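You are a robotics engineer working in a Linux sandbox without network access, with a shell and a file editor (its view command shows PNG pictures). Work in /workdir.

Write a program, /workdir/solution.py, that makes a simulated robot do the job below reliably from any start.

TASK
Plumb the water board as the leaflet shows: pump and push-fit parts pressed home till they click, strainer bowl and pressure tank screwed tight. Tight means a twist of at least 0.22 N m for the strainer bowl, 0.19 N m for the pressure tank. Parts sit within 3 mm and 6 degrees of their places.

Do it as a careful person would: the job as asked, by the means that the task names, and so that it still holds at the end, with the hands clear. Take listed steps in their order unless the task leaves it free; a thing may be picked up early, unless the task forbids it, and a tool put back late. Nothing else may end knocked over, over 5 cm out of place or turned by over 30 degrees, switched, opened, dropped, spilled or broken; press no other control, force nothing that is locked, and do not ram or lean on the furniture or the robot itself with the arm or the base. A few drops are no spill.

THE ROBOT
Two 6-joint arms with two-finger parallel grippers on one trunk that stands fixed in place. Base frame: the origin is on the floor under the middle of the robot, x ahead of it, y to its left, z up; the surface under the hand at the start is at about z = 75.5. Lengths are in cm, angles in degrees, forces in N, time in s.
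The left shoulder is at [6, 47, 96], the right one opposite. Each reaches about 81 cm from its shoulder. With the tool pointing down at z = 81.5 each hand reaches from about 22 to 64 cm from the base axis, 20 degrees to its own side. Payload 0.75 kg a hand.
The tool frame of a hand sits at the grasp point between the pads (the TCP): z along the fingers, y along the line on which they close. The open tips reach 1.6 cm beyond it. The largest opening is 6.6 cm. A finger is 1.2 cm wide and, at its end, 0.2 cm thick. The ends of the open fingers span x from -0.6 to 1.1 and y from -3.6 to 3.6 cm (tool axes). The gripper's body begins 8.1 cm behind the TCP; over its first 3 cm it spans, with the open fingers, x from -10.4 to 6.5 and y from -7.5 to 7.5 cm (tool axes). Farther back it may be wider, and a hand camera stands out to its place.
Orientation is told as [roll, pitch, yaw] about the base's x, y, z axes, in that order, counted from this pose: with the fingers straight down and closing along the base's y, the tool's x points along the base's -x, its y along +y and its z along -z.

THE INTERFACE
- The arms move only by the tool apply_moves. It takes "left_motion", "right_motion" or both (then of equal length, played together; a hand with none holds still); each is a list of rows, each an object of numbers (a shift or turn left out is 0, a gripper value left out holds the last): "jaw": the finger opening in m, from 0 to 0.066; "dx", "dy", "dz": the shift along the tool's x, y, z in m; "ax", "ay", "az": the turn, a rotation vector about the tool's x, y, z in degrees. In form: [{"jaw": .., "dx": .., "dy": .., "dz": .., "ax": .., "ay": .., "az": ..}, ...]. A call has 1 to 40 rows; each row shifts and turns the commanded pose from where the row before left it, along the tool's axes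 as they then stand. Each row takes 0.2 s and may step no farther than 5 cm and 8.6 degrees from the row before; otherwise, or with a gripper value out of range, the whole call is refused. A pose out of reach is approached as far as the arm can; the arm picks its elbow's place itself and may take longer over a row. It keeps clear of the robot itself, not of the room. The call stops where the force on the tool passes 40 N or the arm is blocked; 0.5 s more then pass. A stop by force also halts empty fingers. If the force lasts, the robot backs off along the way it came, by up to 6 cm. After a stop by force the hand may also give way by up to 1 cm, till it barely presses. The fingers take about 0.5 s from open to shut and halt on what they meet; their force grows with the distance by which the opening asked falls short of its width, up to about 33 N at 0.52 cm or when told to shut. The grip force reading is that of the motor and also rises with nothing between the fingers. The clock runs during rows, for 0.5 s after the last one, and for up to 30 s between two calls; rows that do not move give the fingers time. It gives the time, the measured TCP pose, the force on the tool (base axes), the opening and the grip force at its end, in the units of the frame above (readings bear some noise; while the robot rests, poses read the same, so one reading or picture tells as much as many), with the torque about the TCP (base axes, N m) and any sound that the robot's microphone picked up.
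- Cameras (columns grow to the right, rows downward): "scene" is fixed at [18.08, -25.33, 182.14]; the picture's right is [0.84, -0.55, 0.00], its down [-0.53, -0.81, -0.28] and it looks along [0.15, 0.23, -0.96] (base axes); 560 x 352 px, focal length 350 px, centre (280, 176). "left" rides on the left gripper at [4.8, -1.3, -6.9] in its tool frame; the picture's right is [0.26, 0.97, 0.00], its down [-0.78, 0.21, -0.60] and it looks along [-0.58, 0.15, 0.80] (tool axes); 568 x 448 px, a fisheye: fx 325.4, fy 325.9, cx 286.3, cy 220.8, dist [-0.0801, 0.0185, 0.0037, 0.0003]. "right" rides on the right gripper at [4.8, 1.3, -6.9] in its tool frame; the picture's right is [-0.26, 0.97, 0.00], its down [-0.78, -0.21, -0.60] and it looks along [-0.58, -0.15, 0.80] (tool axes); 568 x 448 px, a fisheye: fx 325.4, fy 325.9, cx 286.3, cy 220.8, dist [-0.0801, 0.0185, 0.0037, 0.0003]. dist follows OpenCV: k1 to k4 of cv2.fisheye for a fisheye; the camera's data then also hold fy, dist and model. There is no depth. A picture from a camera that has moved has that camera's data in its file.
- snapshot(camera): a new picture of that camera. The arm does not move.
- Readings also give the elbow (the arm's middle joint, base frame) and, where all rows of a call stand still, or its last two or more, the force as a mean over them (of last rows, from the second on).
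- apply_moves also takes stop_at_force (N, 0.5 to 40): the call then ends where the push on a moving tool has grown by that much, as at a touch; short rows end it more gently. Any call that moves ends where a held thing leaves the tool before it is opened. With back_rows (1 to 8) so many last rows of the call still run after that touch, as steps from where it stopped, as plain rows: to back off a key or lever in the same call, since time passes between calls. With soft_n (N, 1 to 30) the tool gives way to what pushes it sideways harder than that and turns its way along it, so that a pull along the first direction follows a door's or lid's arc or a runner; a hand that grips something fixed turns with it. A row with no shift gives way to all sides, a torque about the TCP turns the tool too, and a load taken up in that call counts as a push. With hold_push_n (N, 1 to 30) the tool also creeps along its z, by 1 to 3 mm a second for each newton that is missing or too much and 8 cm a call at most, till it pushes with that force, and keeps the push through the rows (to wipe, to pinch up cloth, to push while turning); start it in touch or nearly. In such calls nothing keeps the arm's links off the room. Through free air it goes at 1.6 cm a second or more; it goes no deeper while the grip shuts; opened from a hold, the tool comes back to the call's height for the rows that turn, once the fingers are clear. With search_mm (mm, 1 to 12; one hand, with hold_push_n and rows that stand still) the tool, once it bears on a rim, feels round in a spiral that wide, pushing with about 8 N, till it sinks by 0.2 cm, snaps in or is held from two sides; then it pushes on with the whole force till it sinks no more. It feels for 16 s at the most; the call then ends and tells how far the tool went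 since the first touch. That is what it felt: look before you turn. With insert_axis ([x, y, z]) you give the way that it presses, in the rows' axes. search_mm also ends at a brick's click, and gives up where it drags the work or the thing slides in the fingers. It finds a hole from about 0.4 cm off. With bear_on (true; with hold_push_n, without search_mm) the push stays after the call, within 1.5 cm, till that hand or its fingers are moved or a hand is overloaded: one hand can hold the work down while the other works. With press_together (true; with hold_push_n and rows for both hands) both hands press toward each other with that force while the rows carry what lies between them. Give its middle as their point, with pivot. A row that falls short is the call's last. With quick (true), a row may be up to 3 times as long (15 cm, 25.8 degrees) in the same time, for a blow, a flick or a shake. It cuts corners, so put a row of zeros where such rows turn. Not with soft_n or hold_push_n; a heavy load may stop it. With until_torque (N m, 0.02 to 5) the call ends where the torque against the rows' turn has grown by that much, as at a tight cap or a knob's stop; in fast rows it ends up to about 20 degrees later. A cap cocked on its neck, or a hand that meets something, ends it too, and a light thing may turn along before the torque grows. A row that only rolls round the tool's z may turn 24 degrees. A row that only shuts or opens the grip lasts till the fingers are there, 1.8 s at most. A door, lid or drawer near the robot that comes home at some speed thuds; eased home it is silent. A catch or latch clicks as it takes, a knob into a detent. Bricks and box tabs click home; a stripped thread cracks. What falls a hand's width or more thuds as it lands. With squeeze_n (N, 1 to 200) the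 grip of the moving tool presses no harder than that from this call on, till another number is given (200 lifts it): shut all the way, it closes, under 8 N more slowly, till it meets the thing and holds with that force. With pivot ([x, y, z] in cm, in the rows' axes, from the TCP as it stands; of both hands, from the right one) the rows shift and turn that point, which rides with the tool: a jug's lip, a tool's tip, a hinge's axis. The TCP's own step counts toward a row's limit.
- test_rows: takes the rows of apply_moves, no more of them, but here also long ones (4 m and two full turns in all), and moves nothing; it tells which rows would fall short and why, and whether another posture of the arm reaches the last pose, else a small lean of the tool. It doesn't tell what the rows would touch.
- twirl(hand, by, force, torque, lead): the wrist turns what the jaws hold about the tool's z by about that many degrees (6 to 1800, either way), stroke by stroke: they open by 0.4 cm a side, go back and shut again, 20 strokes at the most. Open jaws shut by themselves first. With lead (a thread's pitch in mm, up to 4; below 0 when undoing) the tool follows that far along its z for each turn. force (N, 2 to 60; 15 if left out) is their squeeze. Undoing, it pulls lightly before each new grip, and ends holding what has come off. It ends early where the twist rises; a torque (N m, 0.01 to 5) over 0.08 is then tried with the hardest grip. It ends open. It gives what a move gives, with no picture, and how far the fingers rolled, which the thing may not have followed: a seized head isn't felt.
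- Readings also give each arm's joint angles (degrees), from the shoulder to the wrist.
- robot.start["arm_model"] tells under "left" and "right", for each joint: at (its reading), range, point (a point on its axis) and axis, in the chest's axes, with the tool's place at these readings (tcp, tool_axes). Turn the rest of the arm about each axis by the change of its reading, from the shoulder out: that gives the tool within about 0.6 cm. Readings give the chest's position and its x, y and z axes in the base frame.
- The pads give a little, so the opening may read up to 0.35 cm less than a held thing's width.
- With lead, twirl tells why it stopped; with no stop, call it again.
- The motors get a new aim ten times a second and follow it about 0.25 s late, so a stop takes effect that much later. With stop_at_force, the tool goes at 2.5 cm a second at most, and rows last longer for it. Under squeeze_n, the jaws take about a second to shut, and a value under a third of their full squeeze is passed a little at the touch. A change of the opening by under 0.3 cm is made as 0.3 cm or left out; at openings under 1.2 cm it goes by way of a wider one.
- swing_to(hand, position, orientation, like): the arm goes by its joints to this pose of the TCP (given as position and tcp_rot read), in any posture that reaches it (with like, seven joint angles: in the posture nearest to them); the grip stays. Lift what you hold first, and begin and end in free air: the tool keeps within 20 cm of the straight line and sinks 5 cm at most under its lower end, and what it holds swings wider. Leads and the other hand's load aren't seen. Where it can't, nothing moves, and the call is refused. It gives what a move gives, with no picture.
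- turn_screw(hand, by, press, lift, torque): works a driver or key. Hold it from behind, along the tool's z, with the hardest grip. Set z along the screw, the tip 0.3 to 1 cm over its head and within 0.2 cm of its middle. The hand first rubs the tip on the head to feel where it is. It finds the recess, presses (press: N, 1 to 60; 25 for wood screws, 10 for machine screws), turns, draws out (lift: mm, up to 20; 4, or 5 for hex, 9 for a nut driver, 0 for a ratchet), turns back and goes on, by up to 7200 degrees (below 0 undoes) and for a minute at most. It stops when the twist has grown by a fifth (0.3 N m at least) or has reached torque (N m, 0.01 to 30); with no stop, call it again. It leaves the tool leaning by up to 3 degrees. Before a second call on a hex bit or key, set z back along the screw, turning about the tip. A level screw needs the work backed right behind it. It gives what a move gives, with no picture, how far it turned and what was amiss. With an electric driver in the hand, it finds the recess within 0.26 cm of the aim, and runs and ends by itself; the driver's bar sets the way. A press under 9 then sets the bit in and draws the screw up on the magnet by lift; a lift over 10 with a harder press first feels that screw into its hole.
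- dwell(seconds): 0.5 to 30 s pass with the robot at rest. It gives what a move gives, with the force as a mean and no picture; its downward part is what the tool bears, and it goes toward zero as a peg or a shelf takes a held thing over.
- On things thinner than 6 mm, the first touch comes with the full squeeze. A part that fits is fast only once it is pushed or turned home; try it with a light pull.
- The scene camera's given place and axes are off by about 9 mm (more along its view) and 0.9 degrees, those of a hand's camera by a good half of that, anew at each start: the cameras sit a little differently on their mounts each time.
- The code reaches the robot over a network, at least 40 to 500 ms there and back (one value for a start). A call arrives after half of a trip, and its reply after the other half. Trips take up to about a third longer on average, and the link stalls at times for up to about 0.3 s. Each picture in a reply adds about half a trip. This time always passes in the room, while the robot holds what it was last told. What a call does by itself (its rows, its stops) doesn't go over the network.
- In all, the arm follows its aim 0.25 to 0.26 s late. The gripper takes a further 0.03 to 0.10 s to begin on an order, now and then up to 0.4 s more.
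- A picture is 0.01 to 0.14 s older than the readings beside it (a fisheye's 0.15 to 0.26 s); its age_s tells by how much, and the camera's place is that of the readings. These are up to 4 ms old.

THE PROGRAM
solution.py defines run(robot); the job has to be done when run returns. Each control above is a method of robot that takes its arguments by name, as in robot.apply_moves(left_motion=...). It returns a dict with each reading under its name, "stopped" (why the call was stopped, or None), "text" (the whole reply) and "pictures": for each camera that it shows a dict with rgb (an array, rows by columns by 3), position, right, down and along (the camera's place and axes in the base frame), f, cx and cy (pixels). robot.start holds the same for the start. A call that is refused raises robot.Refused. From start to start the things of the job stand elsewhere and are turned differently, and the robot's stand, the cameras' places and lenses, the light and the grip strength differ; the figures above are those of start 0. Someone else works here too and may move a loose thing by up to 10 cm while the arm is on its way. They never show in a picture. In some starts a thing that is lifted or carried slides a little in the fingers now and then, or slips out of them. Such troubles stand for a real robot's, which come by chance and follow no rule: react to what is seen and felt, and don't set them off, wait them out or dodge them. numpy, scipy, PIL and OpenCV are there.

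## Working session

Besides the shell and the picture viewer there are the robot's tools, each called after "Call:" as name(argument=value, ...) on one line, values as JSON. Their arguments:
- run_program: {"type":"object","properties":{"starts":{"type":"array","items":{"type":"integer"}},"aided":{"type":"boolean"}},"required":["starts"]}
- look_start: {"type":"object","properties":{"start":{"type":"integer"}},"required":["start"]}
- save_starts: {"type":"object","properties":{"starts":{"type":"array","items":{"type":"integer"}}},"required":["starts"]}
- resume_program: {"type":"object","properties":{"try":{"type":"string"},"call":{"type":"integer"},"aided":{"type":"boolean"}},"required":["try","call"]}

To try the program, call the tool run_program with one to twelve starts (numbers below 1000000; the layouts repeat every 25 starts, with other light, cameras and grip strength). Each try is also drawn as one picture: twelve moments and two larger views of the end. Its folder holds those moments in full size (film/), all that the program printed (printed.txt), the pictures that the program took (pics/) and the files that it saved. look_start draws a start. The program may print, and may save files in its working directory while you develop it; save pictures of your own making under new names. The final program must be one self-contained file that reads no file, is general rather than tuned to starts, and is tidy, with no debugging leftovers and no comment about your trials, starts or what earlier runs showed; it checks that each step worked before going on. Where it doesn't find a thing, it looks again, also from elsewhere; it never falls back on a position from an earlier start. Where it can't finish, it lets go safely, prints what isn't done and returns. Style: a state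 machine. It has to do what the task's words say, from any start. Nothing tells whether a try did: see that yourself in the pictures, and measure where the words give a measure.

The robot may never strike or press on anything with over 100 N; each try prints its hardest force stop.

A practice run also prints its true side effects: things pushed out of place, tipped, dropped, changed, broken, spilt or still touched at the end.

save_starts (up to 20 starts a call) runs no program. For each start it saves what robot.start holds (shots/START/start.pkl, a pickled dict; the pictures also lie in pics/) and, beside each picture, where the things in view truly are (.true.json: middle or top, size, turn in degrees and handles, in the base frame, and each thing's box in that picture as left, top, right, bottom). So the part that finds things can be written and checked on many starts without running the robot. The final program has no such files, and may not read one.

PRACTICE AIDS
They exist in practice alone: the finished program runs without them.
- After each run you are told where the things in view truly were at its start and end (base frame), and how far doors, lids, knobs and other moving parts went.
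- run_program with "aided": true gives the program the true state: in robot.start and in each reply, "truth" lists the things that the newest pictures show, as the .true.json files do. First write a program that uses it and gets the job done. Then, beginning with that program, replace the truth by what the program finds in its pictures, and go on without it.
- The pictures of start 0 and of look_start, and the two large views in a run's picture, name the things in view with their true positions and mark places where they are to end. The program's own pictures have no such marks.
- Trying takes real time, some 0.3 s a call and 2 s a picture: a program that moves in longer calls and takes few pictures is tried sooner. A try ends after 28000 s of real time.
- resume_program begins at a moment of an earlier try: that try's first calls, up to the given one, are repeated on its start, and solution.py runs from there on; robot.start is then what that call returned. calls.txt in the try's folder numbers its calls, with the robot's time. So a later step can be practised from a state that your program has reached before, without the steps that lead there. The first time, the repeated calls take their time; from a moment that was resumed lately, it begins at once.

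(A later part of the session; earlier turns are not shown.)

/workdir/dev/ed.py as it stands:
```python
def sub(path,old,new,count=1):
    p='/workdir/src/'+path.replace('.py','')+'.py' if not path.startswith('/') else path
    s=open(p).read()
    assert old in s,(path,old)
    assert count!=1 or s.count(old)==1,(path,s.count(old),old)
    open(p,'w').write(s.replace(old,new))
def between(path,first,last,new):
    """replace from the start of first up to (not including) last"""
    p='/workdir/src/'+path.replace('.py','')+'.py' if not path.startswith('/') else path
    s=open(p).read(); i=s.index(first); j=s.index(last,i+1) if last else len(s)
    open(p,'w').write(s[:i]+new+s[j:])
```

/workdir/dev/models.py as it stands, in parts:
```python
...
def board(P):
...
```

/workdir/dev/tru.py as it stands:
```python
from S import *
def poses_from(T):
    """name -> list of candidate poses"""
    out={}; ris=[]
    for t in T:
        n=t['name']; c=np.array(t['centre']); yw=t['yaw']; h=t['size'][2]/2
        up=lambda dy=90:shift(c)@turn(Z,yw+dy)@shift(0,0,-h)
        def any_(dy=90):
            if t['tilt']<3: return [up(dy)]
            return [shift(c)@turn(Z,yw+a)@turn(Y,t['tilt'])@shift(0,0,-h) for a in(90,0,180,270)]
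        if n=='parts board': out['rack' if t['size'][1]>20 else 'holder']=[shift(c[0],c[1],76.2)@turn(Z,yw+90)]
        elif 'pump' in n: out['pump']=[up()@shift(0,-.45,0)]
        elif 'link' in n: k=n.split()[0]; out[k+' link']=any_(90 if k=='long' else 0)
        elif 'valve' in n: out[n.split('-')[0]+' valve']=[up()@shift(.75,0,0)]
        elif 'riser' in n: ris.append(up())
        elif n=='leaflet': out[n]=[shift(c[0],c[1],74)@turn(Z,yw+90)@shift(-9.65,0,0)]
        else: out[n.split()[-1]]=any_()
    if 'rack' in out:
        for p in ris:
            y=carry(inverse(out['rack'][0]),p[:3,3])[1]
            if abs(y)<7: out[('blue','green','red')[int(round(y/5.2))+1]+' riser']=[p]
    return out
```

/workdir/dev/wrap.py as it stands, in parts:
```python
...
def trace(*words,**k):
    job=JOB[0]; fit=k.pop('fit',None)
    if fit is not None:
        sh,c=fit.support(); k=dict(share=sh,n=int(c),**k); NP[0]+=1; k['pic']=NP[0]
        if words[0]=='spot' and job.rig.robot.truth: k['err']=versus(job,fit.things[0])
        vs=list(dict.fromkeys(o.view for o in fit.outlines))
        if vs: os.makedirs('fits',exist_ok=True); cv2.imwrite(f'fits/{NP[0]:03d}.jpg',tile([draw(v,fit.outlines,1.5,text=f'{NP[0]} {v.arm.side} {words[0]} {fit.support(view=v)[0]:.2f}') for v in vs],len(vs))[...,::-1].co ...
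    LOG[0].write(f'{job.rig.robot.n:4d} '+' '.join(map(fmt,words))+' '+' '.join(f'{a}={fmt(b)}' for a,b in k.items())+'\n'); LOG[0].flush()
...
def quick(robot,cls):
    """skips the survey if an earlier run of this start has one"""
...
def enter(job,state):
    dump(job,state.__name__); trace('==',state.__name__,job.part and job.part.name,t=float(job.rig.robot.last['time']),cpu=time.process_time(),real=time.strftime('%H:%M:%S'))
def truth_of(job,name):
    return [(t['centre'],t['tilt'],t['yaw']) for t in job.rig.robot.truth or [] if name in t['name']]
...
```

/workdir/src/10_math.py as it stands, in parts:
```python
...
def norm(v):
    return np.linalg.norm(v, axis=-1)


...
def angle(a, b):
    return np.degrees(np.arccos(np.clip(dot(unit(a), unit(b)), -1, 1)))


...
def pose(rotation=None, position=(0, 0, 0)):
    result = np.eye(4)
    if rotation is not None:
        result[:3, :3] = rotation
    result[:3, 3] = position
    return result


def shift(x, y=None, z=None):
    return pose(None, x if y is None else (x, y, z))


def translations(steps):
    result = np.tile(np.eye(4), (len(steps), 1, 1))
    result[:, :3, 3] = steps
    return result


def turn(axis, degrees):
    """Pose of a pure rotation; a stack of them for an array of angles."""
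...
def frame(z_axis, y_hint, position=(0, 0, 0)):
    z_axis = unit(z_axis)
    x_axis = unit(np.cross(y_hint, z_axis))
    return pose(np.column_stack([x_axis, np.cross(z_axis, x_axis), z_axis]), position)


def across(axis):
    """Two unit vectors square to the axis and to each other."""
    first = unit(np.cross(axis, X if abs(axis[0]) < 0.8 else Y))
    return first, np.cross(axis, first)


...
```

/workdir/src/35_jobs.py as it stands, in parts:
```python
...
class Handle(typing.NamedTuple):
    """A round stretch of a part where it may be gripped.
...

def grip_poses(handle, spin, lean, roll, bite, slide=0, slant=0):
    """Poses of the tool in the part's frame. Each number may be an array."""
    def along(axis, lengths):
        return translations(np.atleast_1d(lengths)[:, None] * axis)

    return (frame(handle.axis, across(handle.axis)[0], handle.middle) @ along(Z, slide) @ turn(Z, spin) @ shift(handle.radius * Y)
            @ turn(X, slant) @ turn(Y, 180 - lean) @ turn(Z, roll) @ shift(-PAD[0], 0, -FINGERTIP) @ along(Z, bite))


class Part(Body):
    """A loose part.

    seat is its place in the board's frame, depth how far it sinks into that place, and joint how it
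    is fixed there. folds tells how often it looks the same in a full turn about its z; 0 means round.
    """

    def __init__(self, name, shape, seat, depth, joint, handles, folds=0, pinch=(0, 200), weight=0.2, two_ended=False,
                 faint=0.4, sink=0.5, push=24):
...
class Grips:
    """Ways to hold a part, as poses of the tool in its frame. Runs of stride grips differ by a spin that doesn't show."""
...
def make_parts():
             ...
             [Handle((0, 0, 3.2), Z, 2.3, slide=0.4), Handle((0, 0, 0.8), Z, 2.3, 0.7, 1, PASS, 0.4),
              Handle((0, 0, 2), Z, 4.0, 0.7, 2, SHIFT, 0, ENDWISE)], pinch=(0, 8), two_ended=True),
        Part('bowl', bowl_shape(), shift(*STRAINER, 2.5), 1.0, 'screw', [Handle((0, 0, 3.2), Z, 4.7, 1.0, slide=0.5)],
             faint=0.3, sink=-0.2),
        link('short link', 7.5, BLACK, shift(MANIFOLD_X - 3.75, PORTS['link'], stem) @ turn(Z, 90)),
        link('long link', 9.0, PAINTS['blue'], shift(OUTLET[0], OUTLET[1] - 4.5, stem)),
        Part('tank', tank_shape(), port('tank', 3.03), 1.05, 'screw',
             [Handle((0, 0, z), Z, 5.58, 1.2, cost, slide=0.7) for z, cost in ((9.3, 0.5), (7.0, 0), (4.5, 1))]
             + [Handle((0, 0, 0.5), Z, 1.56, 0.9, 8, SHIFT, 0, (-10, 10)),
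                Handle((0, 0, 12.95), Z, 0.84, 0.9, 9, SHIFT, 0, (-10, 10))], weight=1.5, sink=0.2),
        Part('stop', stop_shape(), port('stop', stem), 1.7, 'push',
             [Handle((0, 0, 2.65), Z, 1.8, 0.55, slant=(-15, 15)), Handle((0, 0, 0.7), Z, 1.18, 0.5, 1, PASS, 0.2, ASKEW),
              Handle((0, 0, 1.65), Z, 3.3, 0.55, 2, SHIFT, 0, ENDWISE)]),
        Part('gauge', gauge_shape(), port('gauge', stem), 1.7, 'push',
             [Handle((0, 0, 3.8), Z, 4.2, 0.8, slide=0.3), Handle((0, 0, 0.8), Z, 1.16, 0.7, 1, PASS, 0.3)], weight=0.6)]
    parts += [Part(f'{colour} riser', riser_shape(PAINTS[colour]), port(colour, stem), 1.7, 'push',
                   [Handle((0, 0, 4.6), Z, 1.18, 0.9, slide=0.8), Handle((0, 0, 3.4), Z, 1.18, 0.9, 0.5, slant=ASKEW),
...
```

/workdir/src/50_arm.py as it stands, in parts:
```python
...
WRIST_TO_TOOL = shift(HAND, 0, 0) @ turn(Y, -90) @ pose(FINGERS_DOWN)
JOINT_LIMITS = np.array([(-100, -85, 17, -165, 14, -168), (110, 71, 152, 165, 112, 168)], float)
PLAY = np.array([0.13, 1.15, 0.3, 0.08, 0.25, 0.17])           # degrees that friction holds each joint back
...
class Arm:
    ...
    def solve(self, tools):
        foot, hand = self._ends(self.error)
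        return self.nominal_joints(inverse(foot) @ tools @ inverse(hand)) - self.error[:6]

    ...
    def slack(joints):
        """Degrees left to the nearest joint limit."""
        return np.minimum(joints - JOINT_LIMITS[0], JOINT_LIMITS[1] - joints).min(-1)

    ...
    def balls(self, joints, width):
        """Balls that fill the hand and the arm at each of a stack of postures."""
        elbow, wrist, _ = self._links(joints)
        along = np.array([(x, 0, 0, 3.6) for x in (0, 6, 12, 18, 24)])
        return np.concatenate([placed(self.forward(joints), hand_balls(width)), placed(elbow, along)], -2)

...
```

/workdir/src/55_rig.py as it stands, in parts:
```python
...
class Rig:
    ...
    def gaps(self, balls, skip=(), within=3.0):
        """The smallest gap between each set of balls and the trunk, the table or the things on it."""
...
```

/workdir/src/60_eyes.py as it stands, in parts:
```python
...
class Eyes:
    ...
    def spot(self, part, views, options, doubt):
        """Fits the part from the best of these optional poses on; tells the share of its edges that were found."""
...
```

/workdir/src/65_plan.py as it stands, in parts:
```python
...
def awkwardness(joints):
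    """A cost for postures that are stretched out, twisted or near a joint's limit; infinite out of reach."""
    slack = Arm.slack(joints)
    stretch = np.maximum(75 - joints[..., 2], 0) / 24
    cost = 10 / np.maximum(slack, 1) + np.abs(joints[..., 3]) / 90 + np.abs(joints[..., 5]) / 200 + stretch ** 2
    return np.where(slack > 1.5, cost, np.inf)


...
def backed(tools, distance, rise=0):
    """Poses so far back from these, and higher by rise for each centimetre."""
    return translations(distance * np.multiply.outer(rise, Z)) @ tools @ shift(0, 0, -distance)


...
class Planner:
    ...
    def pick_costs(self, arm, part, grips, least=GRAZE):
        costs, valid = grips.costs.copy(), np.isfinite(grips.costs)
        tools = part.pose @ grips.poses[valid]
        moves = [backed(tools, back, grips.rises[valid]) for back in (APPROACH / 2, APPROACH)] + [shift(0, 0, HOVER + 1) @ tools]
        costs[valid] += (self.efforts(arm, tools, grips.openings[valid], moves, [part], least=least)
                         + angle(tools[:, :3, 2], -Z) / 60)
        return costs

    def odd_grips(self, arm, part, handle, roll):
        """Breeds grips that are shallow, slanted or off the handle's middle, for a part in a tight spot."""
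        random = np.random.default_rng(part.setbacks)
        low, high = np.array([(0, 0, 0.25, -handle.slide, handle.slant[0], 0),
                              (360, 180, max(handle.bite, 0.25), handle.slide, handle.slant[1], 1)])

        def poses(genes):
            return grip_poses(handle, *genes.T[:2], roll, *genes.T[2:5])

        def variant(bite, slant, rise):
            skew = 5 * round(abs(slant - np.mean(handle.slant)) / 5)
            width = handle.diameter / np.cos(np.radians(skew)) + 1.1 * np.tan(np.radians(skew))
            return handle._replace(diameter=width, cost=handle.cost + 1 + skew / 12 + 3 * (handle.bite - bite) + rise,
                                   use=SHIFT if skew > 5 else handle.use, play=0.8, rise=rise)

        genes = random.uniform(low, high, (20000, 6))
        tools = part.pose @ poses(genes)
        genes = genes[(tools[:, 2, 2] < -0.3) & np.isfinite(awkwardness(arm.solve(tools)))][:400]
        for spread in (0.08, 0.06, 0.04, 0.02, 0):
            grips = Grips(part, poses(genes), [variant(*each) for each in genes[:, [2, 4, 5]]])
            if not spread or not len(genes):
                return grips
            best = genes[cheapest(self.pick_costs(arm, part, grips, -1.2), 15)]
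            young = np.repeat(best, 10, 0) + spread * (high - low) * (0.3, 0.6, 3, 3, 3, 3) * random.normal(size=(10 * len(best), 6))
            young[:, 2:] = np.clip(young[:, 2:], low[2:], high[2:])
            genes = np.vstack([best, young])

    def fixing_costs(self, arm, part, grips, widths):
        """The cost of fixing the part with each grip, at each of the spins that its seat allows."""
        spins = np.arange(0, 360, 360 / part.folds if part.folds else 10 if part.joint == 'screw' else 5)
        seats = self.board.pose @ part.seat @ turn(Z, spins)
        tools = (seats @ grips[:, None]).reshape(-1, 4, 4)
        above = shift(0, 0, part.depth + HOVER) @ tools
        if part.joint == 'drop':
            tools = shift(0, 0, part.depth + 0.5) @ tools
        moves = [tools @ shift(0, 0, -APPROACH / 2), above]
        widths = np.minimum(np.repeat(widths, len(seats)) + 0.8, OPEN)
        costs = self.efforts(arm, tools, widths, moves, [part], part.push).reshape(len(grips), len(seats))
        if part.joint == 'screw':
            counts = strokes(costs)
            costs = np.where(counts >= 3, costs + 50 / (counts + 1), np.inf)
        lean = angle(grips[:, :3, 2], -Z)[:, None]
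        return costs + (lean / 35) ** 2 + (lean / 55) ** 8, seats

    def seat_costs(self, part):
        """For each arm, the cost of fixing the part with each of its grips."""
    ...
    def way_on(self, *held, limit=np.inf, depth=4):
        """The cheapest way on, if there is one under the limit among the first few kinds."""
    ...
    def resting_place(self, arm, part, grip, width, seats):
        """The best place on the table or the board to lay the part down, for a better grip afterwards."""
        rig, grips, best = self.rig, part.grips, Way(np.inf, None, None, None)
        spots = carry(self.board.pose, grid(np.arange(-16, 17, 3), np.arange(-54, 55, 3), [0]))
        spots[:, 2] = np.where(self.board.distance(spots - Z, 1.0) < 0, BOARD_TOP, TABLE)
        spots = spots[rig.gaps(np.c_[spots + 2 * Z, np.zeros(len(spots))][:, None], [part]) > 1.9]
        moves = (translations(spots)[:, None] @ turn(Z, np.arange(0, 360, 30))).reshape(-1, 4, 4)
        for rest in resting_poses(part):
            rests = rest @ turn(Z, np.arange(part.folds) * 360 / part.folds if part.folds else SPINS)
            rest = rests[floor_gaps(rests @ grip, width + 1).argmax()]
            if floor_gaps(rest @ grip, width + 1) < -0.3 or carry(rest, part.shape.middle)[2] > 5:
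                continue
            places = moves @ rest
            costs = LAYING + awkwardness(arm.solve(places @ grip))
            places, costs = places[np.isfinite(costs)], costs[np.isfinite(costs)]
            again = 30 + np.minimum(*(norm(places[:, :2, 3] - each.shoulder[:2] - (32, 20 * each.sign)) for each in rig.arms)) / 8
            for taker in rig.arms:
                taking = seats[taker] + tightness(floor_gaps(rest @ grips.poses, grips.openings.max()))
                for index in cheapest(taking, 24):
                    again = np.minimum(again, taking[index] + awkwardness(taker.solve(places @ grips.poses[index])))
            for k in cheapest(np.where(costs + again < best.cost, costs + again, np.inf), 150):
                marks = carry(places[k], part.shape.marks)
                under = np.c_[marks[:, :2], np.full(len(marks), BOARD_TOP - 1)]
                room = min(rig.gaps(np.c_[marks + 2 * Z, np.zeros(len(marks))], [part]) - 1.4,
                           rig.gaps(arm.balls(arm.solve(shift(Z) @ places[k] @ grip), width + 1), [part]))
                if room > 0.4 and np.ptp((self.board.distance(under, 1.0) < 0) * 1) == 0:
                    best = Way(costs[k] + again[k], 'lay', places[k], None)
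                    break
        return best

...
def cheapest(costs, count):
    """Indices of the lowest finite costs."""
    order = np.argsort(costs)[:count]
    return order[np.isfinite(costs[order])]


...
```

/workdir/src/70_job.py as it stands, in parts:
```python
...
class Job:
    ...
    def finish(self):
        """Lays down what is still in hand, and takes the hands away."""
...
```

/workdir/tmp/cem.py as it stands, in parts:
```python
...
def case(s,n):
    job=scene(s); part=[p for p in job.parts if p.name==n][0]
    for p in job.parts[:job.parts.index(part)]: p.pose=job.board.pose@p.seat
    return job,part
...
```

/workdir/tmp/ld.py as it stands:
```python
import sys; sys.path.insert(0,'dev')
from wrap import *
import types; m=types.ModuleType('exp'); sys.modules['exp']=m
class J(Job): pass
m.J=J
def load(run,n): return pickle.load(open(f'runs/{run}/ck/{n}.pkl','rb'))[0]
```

```bash
cd /workdir; cat > tmp/e4.py <<'E'
import sys; sys.path.insert(0,'dev')
from ed import *
sub('65_plan','''    return translations(distance * np.multiply.outer(rise, Z)) @ tools @ shift(0, 0, -distance)
''','''    moved = tools @ shift(0, 0, -distance)
    moved[..., 2, 3] += distance * rise
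    return moved
''')
E
python3 tmp/e4.py; cat > tmp/od.py <<'E'
from cem import *
for s,n in eval(sys.argv[1]):
    job,part=case(s,n); pl=job.planner; seats=pl.seat_costs(part); print('==',s,n,[round(float(min(c.min(),99))) for c in seats.values()])
    for arm,h,roll in itertools.product(job.rig.arms,part.handles,(0,180)):
        G=pl.odd_grips(arm,part,h,roll); c=pl.pick_costs(arm,part,G,-1.2)
        if not len(c) or c.min()>45: continue
        k=c.argmin(); hh=G.handles[k]; g=G.poses[k]; q=arm.solve(part.pose@g)
        gap=job.rig.gaps(arm.balls(q,hh.opening),[part]); w=pl.way_on(arm,part,g,hh,seats)
        print(f" {arm.side[0]} {'FPS'[h.use]}>{'FPS'[hh.use]} {np.round(h.middle,1)} c{c[k]:.0f} own{hh.cost:.1f} d{hh.diameter:.2f} gap{gap:.2f} r{hh.rise:.1f} sl{arm.slack(q):.1f} tilt{angle((part.pose@g)[:3,2],-Z):.0f} {w.kind} {w.cost:.0f}",flush=True)
E
(python3 tmp/od.py "[(2,'short link'),(11,'short link'),(14,'short link'),(3,'screen')]" > tmp/pa.txt 2>&1 &); python3 tmp/od.py "[(18,'stop'),(23,'stop'),(17,'tank'),(21,'gauge'),(1,'gauge'),(17,'gauge'),(23,'gauge')]" > tmp/pb.txt 2>&1; sleep 10; cat tmp/pa.txt tmp/pb.txt
```

```text
== 2 short link [6, 3]
 r F>F [0. 0. 4.] c35 own3.8 d1.26 gap-0.16 r0.7 sl2.5 tilt43 fix 11
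 r P>P [0.  3.8 3.2] c30 own3.9 d2.16 gap-0.11 r0.2 sl6.0 tilt39 lay 18
 r P>P [0.  3.8 0.7] c29 own3.6 d1.16 gap-0.07 r0.3 sl2.9 tilt48 pass 18
 r S>S [0.  2.8 4. ] c42 own4.2 d2.16 gap-0.22 r0.4 sl1.8 tilt34 lay 18
 r S>S [0.  2.8 4. ] c30 own3.8 d2.16 gap-0.06 r0.1 sl2.2 tilt37 lay 44
== 11 short link [4, 4]
 r P>S [0.  3.8 3.2] c20 own5.4 d2.43 gap0.08 r0.8 sl1.6 tilt45 lay 44
 r P>S [0.  3.8 3.2] c35 own5.4 d2.43 gap-0.12 r1.0 sl2.7 tilt42 lay 43
 r P>S [0.  3.8 0.7] c27 own3.8 d1.37 gap-0.01 r0.0 sl2.3 tilt39 lay 43
 r P>S [0.  3.8 0.7] c30 own4.7 d1.37 gap-0.03 r1.0 sl2.0 tilt36 lay 43
== 14 short link [2, 4]
 l P>S [ 0.  -3.8  3.2] c31 own5.3 d2.43 gap-0.07 r0.8 sl3.1 tilt49 lay 16
 l S>S [ 0.  -2.8  4. ] c42 own4.1 d2.16 gap-0.26 r0.3 sl2.8 tilt42 lay 17
== 3 screen [2, 2]
 l F>F [0.  0.  3.2] c16 own2.3 d2.30 gap0.05 r0.0 sl1.9 tilt45 fix 4
 l F>F [0.  0.  3.2] c15 own3.7 d2.41 gap0.10 r1.0 sl2.4 tilt42 fix 3
== 18 stop [99, 3]
 l P>S [0.  0.  0.7] c42 own4.2 d1.52 gap-0.24 r0.3 sl1.9 tilt43 lay 24
 l S>S [0.  0.  1.6] c15 own5.3 d3.41 gap0.18 r1.0 sl2.8 tilt45 lay 24
== 23 stop [99, 4]
 l F>S [0.  0.  2.6] c27 own3.8 d2.16 gap-0.09 r0.7 sl13.5 tilt42 lay 25
 l F>S [0.  0.  2.6] c30 own4.0 d2.16 gap-0.13 r0.8 sl8.7 tilt40 lay 25
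 l P>S [0.  0.  0.7] c21 own4.8 d1.81 gap0.01 r0.0 sl15.4 tilt24 lay 24
 l P>S [0.  0.  0.7] c20 own4.6 d1.66 gap0.03 r0.2 sl15.1 tilt24 lay 24
 l S>S [0.  0.  1.6] c21 own5.2 d3.71 gap0.01 r0.0 sl13.6 tilt5 lay 24
 l S>S [0.  0.  1.6] c23 own5.2 d3.71 gap0.00 r0.1 sl12.3 tilt2 lay 24
== 17 tank [99, 9]
 r S>S [ 0.  0. 13.] c39 own13.2 d1.05 gap-0.07 r0.5 sl3.6 tilt51 lay 23
 r S>S [ 0.  0. 13.] c41 own12.9 d0.94 gap-0.13 r0.5 sl3.8 tilt50 lay 24
== 21 gauge [99, 3]
 l F>F [0.  0.  3.8] c16 own3.3 d4.31 gap0.06 r0.3 sl2.5 tilt55 lay 18
== 1 gauge [99, 9]
 l F>F [0.  0.  3.8] c6 own1.2 d4.20 gap2.34 r0.2 sl6.2 tilt47 lay 25
 l F>F [0.  0.  3.8] c13 own2.9 d4.31 gap0.25 r0.0 sl2.7 tilt51 fix 17
== 17 gauge [99, 9]
 l F>F [0.  0.  3.8] c2 own1.0 d4.20 gap1.95 r0.0 sl35.7 tilt2 lay 24
 l F>F [0.  0.  3.8] c2 own1.0 d4.20 gap2.45 r0.0 sl36.7 tilt3 lay 24
== 23 gauge [99, 9]
 l F>F [0.  0.  3.8] c2 own1.0 d4.20 gap3.00 r0.0 sl29.5 tilt2 lay 24
 l F>F [0.  0.  3.8] c2 own1.0 d4.20 gap2.99 r0.0 sl42.3 tilt12 lay 24
```

```bash
cd /workdir; cat > tmp/e5.py <<'E'
import sys; sys.path.insert(0,'dev')
from ed import *
between('35_jobs','def grip_poses(','class Part(','''def grip_poses(handle, spin, lean, roll, bite, slide=0, slant=0, shove=0):
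    """Poses of the tool in the part's frame; shove is how far off their middle the pads take it. Each number may be an array."""
    def along(axis, lengths):
        return translations(np.atleast_1d(lengths)[:, None] * axis)

    return (frame(handle.axis, across(handle.axis)[0], handle.middle) @ along(Z, slide) @ turn(Z, spin) @ shift(handle.radius * Y)
            @ turn(X, slant) @ turn(Y, 180 - lean) @ turn(Z, roll) @ along(X, shove - PAD[0]) @ along(Z, bite - FINGERTIP))


''')
between('65_plan','    def odd_grips(','    def fixing_costs(','''    def odd_grips(self, arm, part, handle, roll):
        """Breeds grips that are shallow, slanted or off the handle's middle, for a part in a tight spot."""
        random = np.random.default_rng(part.setbacks)
        low, high = np.transpose([(0, 360), (0, 180), sorted((0.25, handle.bite)), (-handle.slide, handle.slide), handle.slant,
                                  (-0.27, 0.27), (0, 1)])

        def poses(genes):
            return grip_poses(handle, *genes.T[:2], roll, *genes.T[2:6])

        def variant(bite, _, slant, shove, rise):
            skew = 5 * round(abs(slant - np.mean(handle.slant)) / 5)
            width = handle.diameter / np.cos(np.radians(skew)) + 1.1 * np.tan(np.radians(skew))
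            cost = handle.cost + 1 + skew / 12 + 3 * abs(handle.bite - bite) + 2 * abs(shove) + rise
            return handle._replace(diameter=width, cost=cost, use=SHIFT if skew > 5 else handle.use, play=0.8, rise=rise)

        genes = random.uniform(low, high, (20000, 7))
        tools = part.pose @ poses(genes)
        genes = genes[(tools[:, 2, 2] < -0.3) & np.isfinite(awkwardness(arm.solve(tools)))][:400]
        for spread in (0.3, 0.25, 0.2, 0.15, 0.1, 0.05, 0):
            grips = Grips(part, poses(genes), [variant(*each[2:]) for each in genes])
            if not spread or not len(genes):
                return grips
            best = genes[cheapest(self.pick_costs(arm, part, grips, -1.2), 15)]
            young = np.repeat(best, 10, 0) + spread * np.r_[25, 25, (high - low)[2:]] * random.normal(size=(10 * len(best), 7))
            young[:, 2:] = np.clip(young[:, 2:], low[2:], high[2:])
            genes = np.vstack([best, young])

''')
sub('65_plan','''            again = 30 + np.minimum(*(norm(places[:, :2, 3] - each.shoulder[:2] - (32, 20 * each.sign)) for each in rig.arms)) / 8
''','''            handy = np.minimum(*(norm(places[:, :2, 3] - each.shoulder[:2] - (32, 20 * each.sign)) for each in rig.arms))
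            again = min(each.min() for each in seats.values()) + 2 * HANDING + handy / 8
''')
sub('35_jobs','Handle((0, 0, 0.5), Z, 1.56, 0.9, 8, SHIFT, 0, (-10, 10))','Handle((0, 0, 0.45), Z, 1.56, 0.9, 8, SHIFT, 0.15, (-10, 10))')
E
python3 tmp/e5.py; (python3 tmp/od.py "[(2,'short link'),(11,'short link'),(14,'short link'),(3,'screen')]" > tmp/pa.txt 2>&1 &); python3 tmp/od.py "[(18,'stop'),(23,'stop'),(17,'tank'),(21,'gauge')]" > tmp/pb.txt 2>&1; sleep 20; cat tmp/pa.txt tmp/pb.txt
```

```text
== 2 short link [6, 3]
 r F>F [0. 0. 4.] c36 own4.5 d1.26 gap-0.13 r0.9 sl2.2 tilt44 lay 17
 r F>S [0. 0. 4.] c40 own3.9 d1.37 gap-0.15 r0.0 sl1.7 tilt42 lay 18
 r P>S [0.  3.8 3.2] c15 own5.6 d2.43 gap0.09 r0.4 sl5.1 tilt38 lay 18
 r P>P [0.  3.8 3.2] c38 own4.6 d2.06 gap-0.20 r0.9 sl3.0 tilt42 pass 19
 r P>S [0.  3.8 0.7] c39 own5.6 d1.37 gap-0.18 r1.0 sl2.2 tilt42 lay 34
 r P>P [0.  3.8 0.7] c26 own4.3 d1.16 gap-0.02 r0.6 sl3.1 tilt48 pass 18
 r S>S [0.  2.8 4. ] c40 own4.9 d2.29 gap-0.24 r0.5 sl3.8 tilt41 lay 34
 r S>S [0.  2.8 4. ] c17 own4.0 d2.16 gap0.05 r0.1 sl2.3 tilt38 lay 35
== 11 short link [4, 4]
 r P>P [ 0.  -3.8  3.2] c36 own4.4 d2.06 gap-0.13 r0.6 sl1.9 tilt46 pass 17
 r P>S [0.  3.8 3.2] c20 own5.6 d2.29 gap0.04 r0.9 sl1.7 tilt45 lay 35
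 r P>S [0.  3.8 3.2] c32 own5.9 d2.43 gap-0.01 r1.0 sl1.6 tilt42 lay 35
 r P>P [0.  3.8 0.7] c25 own4.2 d1.26 gap0.00 r0.0 sl4.2 tilt44 pass 16
 r P>S [0.  3.8 0.7] c24 own4.6 d1.37 gap0.03 r0.0 sl4.3 tilt40 lay 35
 r S>S [0.  2.8 4. ] c44 own5.1 d2.43 gap-0.26 r0.6 sl2.0 tilt39 None inf
== 14 short link [2, 4]
 l F>S [0. 0. 4.] c39 own5.4 d1.79 gap-0.18 r0.2 sl2.3 tilt42 lay 17
 l P>P [ 0.  -3.8  3.2] c13 own4.0 d2.06 gap0.10 r0.3 sl4.6 tilt48 pass 18
 l S>S [ 0.  -2.8  4. ] c41 own5.9 d2.43 gap-0.24 r0.8 sl3.7 tilt38 lay 17
 l S>S [ 0.  -2.8  4. ] c38 own5.3 d2.29 gap-0.18 r0.6 sl3.1 tilt38 lay 17
== 3 screen [2, 2]
 l F>F [0.  0.  3.2] c18 own2.5 d2.30 gap0.04 r0.0 sl1.7 tilt45 fix 4
 l F>F [0.  0.  3.2] c15 own3.3 d2.41 gap0.03 r0.6 sl3.1 tilt42 fix 3
== 18 stop [99, 3]
 l P>S [0.  0.  0.7] c38 own4.2 d1.39 gap-0.17 r0.5 sl1.8 tilt46 lay 24
 l S>S [0.  0.  1.6] c14 own4.8 d3.30 gap0.20 r0.8 sl2.7 tilt45 lay 24
== 23 stop [99, 4]
 l F>S [0.  0.  2.6] c12 own3.7 d2.16 gap0.03 r0.2 sl12.1 tilt35 lay 24
 l F>S [0.  0.  2.6] c23 own4.0 d2.16 gap-0.01 r0.4 sl10.1 tilt24 lay 25
 l P>S [0.  0.  0.7] c12 own4.9 d1.66 gap0.03 r0.4 sl13.2 tilt27 lay 24
 l P>S [0.  0.  0.7] c11 own4.7 d1.66 gap0.05 r0.0 sl20.0 tilt21 lay 25
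 l S>S [0.  0.  1.6] c21 own5.3 d3.71 gap0.01 r0.1 sl14.4 tilt6 lay 24
 l S>S [0.  0.  1.6] c23 own5.3 d3.71 gap0.02 r0.1 sl8.4 tilt3 lay 24
== 17 tank [99, 9]
 r F>F [0.  0.  4.5] c44 own5.2 d5.58 gap-0.28 r0.2 sl2.4 tilt42 lay 23
 r F>F [0.  0.  4.5] c43 own5.6 d5.58 gap-0.23 r0.6 sl2.1 tilt42 lay 23
 r S>S [0.  0.  0.4] c17 own10.3 d1.56 gap0.61 r0.9 sl4.4 tilt49 lay 23
 r S>S [0.  0.  0.4] c17 own9.7 d1.56 gap0.53 r0.0 sl4.2 tilt50 lay 23
 r S>S [ 0.  0. 13.] c40 own13.4 d1.05 gap-0.09 r0.6 sl3.0 tilt52 lay 23
 r S>S [ 0.  0. 13.] c41 own13.1 d0.94 gap-0.12 r0.7 sl3.8 tilt54 lay 23
== 21 gauge [99, 3]
 l F>F [0.  0.  3.8] c15 own3.5 d4.20 gap0.26 r0.8 sl2.3 tilt59 lay 18
 l F>F [0.  0.  3.8] c34 own4.1 d4.31 gap-0.09 r0.7 sl1.8 tilt53 lay 18
```

```bash
cd /workdir; cat > tmp/e6.py <<'E'
import sys; sys.path.insert(0,'dev')
from ed import *
sub('65_plan','''        genes = random.uniform(low, high, (20000, 7))
''','''        genes = low + (high - low) * random.random((40000, 7)) ** (1, 1, 3, 1, 1, 1, 1)
''')
sub('65_plan','tools)))][:400]','tools)))][:1000]')
sub('65_plan','grips, -1.2), 15)]','grips, -1.2), 25)]')
sub('65_plan','np.repeat(best, 10, 0)','np.repeat(best, 8, 0)')
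sub('65_plan','size=(10 * len(best), 7)','size=(8 * len(best), 7)')
sub('50_arm','(110, 71, 152','(110, 71.3, 152')
E
python3 tmp/e6.py; (python3 tmp/p2.py 'range(12)' > tmp/pa.txt 2>&1 &) ; timeout 560 python3 tmp/p2.py 'range(12,24)' > tmp/pb.txt 2>&1; cat tmp/pa.txt tmp/pb.txt | cut -c1-420
```

```text
0 [43. -0.] t18 tank:rF d5.6 4/30 g0.87 lay24@[-10. -21.]t90 | stop:lP d1.2 4/1 g0.45 pass17/10
1 [53. -0.] t17 stop:l*F d1.9 7/30 g0.44 lay19@[-16.   3.]t0 | gauge:l*F d4.2 6/47 g2.35 r0.2 lay25@[-16.  -8.]t60
2 [53. -5.] t20 short l:r*S d2.4 15/40 g0.04 lay18@[-16. -45.]t0 | stop:lP d1.2 5/10 g0.33 pass17/20 | gauge:lF d4.2 1/2 g2.00 lay20@[-16.  12.]t0
3 [ 48. -15.] t16 screen:l*F d2.4 15/41 g0.04 r0.5 fix3/41 | long li:rP d1.2 5/3 g0.29 pass15/36 | tank:rF d5.6 3/23 g0.84 lay24@[ -1. -45.]t90 | stop:lP d1.2 4/1 g0.38 pass17/10 | green r:lF d1.2 3/50 g1.46 fix9/50
4 [48.  1.] t39 short l:rP d1.2 7/39 g0.22 pass15/28 | long li:r*P d1.2 9/34 g0.27 pass14/10 | stop:l*P d1.2 9/25 g0.17 pass18/20
5 [ 48. -14.] t16 long li:rP d1.2 5/8 g0.24 pass15/36 | tank:rF d5.6 6/26 g0.26 lay23@[  2. -39.]t90 | stop:rF d1.8 8/51 g0.15 fix5/40 | gauge:lF d4.2 2/32 g2.85 lay17@[-16.   6.]t0 | green r:lF d1.2 3/50 g1.47 fix10/50
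6 stop from truth
6 [44. 10.] t16 stop:lP d1.2 4/0 g0.40 pass18/20
7 [54.  9.] t20 short l:rP d2.1 6/40 g0.61 pass15/28 | tank:r*F d5.7 17/53 g0.14 r0.4 lay27@[-19. -39.]t90 | stop:lP d1.2 5/11 g0.31 pass19/40 | gauge:lF d4.2 6/52 g0.92 fix7/50
8 [48. -0.] t25 tank:r*F d5.6 7/34 g0.42 lay22@[ -7. -32.]t90 | stop:lP d1.2 4/1 g0.37 pass18/10
9 [49.  0.] t33 long li:r*P d1.2 8/29 g0.40 pass14/14 | tank:r*F d5.6 9/42 g0.44 lay22@[ -7. -61.]t90 | stop:lP d1.2 4/8 g0.39 pass17/20 | gauge:lF d4.2 5/50 g0.38 fix8/50
10 [48.  5.] t13 tank:rF d5.6 3/34 g1.14 lay23@[ -1. -44.]t90 | stop:lP d1.2 4/9 g0.36 pass17/20
11 [53. -0.] t17 short l:r*P d1.3 16/42 g0.05 r0.9 pass16/41 | stop:lP d1.2 6/37 g0.34 pass17/20 | gauge:rF d4.2 4/49 g1.71 fix9/50
12 [43.  0.] t33 short l:r*P d1.2 8/21 g0.45 pass14/28 | stop:lP d1.2 5/10 g0.33 pass18/10
13 [48.  5.] t27 short l:rF d1.2 9/44 g0.11 fix4/44 | tank:r*F d5.6 10/26 g0.18 lay22@[-17. -48.]t90 | stop:l*P d1.2 10/26 g0.15 pass18/20
14 [48.  4.] t32 short l:l*P d2.1 12/48 g0.18 r0.3 pass18/44 | tank:r*F d5.6 11/30 g0.26 lay23@[ -7. -43.]t90 | stop:l*P d1.2 11/32 g0.09 pass17/20
15 [48.  0.] t37 short l:r*P d1.2 8/36 g0.41 pass16/28 | tank:r*F d5.6 8/28 g0.38 lay21@[-22. -33.]t90 | stop:lP d1.2 7/40 g0.19 pass17/20
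16 [48. -0.] t35 long li:rP d1.2 8/40 g0.14 pass14/10 | tank:r*F d5.6 8/34 g0.19 lay22@[-10. -27.]t90 | stop:lP d1.2 4/10 g0.34 pass17/20
17 [53. -0.] t29 short l:r*S d2.1 12/46 g0.10 lay18@[-16. -42.]t0 | long li:rP d1.2 4/0 g0.33 pass14/14 | tank:r*S d1.6 16/48 g0.67 lay24@[-19. -24.]t90 | stop:lP d1.2 4/0 g0.40 pass18/20 | gauge:lF d4.2 1/0 g1.67 lay24@[-16.   9.]t0
18 [ 48. -16.] t27 short l:rP d1.2 6/20 g0.20 pass24/130 | tank:r*F d5.6 9/39 g0.43 lay23@[-13. -27.]t90 | stop:l*S d3.3 14/45 g0.29 r1.0 lay24@[-17.  20.]t90 | gauge:lF d4.2 1/0 g3.00 lay17@[-16.  18.]t0 | green r:lF d1.2 1/10 g1.78 lay16@[-16.  21.]t0 | green v:lF d2.2 3/60 g2.48 fix10/60
19 [48.  5.] t19 tank:r*F d5.6 7/40 g0.56 r0.1 lay23@[-10. -44.]t90 | stop:lP d1.2 4/10 g0.34 pass18/20
20 [48.  5.] t34 short l:r*P d1.2 10/38 g0.26 pass14/31 | tank:r*F d5.6 11/29 g0.31 lay22@[-22. -42.]t90 | stop:lP d1.2 4/10 g0.34 pass18/20
21 [ 48. -15.] t13 tank:rF d5.6 5/44 g0.45 fix11/50 | stop:lP d1.2 6/10 g0.17 pass17/10 | gauge:l*F d4.3 14/59 g0.23 r0.6 lay18@[-16.  12.]t0 | green r:lF d1.2 4/60 g1.15 fix11/60 | green v:lF d2.2 3/50 g2.43 fix9/50
22 [49.  5.] t43 short l:r*P d1.2 8/30 g0.31 pass14/28 | long li:rP d1.2 4/0 g0.33 pass14/0 | tank:r*F d5.7 17/38 g0.03 fix15/52 | stop:l*P d1.2 11/24 g0.03 pass19/20
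23 [54.  0.] t31 short l:r*P d1.2 9/41 g0.31 pass16/41 | stop:l*S d1.7 12/27 g0.06 r0.6 lay24@[-17.  -1.]t90 | gauge:lF d4.2 1/3 g2.81 lay24@[-16.   9.]t0
```

```bash
cd /workdir; cat > dev/exp_full.py <<'E'
from wrap import *
import wrap as W, traceback
class J(Job):
    def step(self,state):
        nxt=Job.step(self,state)
        if nxt==self.finish and not all(p.fitted for p in self.parts) and self.board.pose is not None:
            part=self.part; trace('SKIP',part.name,truth_of(self,part.name.split()[-1])); self.finish()
            for a in self.rig.arms: a.load=None
            part.fitted=True
            if part.pose is None: part.pose=shift(0,200,0)
            self.seat=None
            return self.choose
        return nxt
def run(robot):
    S.PATIENCE=4
    job,state=quick(robot,J); state=getattr(job,state)
    try:
        while state:
            W.enter(job,state); state=job.step(state)
    except Exception:
        trace('CRASH',traceback.format_exc()[-600:].replace('\n',' | ')); raise
E
cp dev/exp_full.py dev/exp.py; cat solution.py; python3 -c "
import sys; sys.path.insert(0,'dev'); import exp"
```

```text
import sys; sys.path.insert(0,'/workdir/dev')
from exp import run
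```

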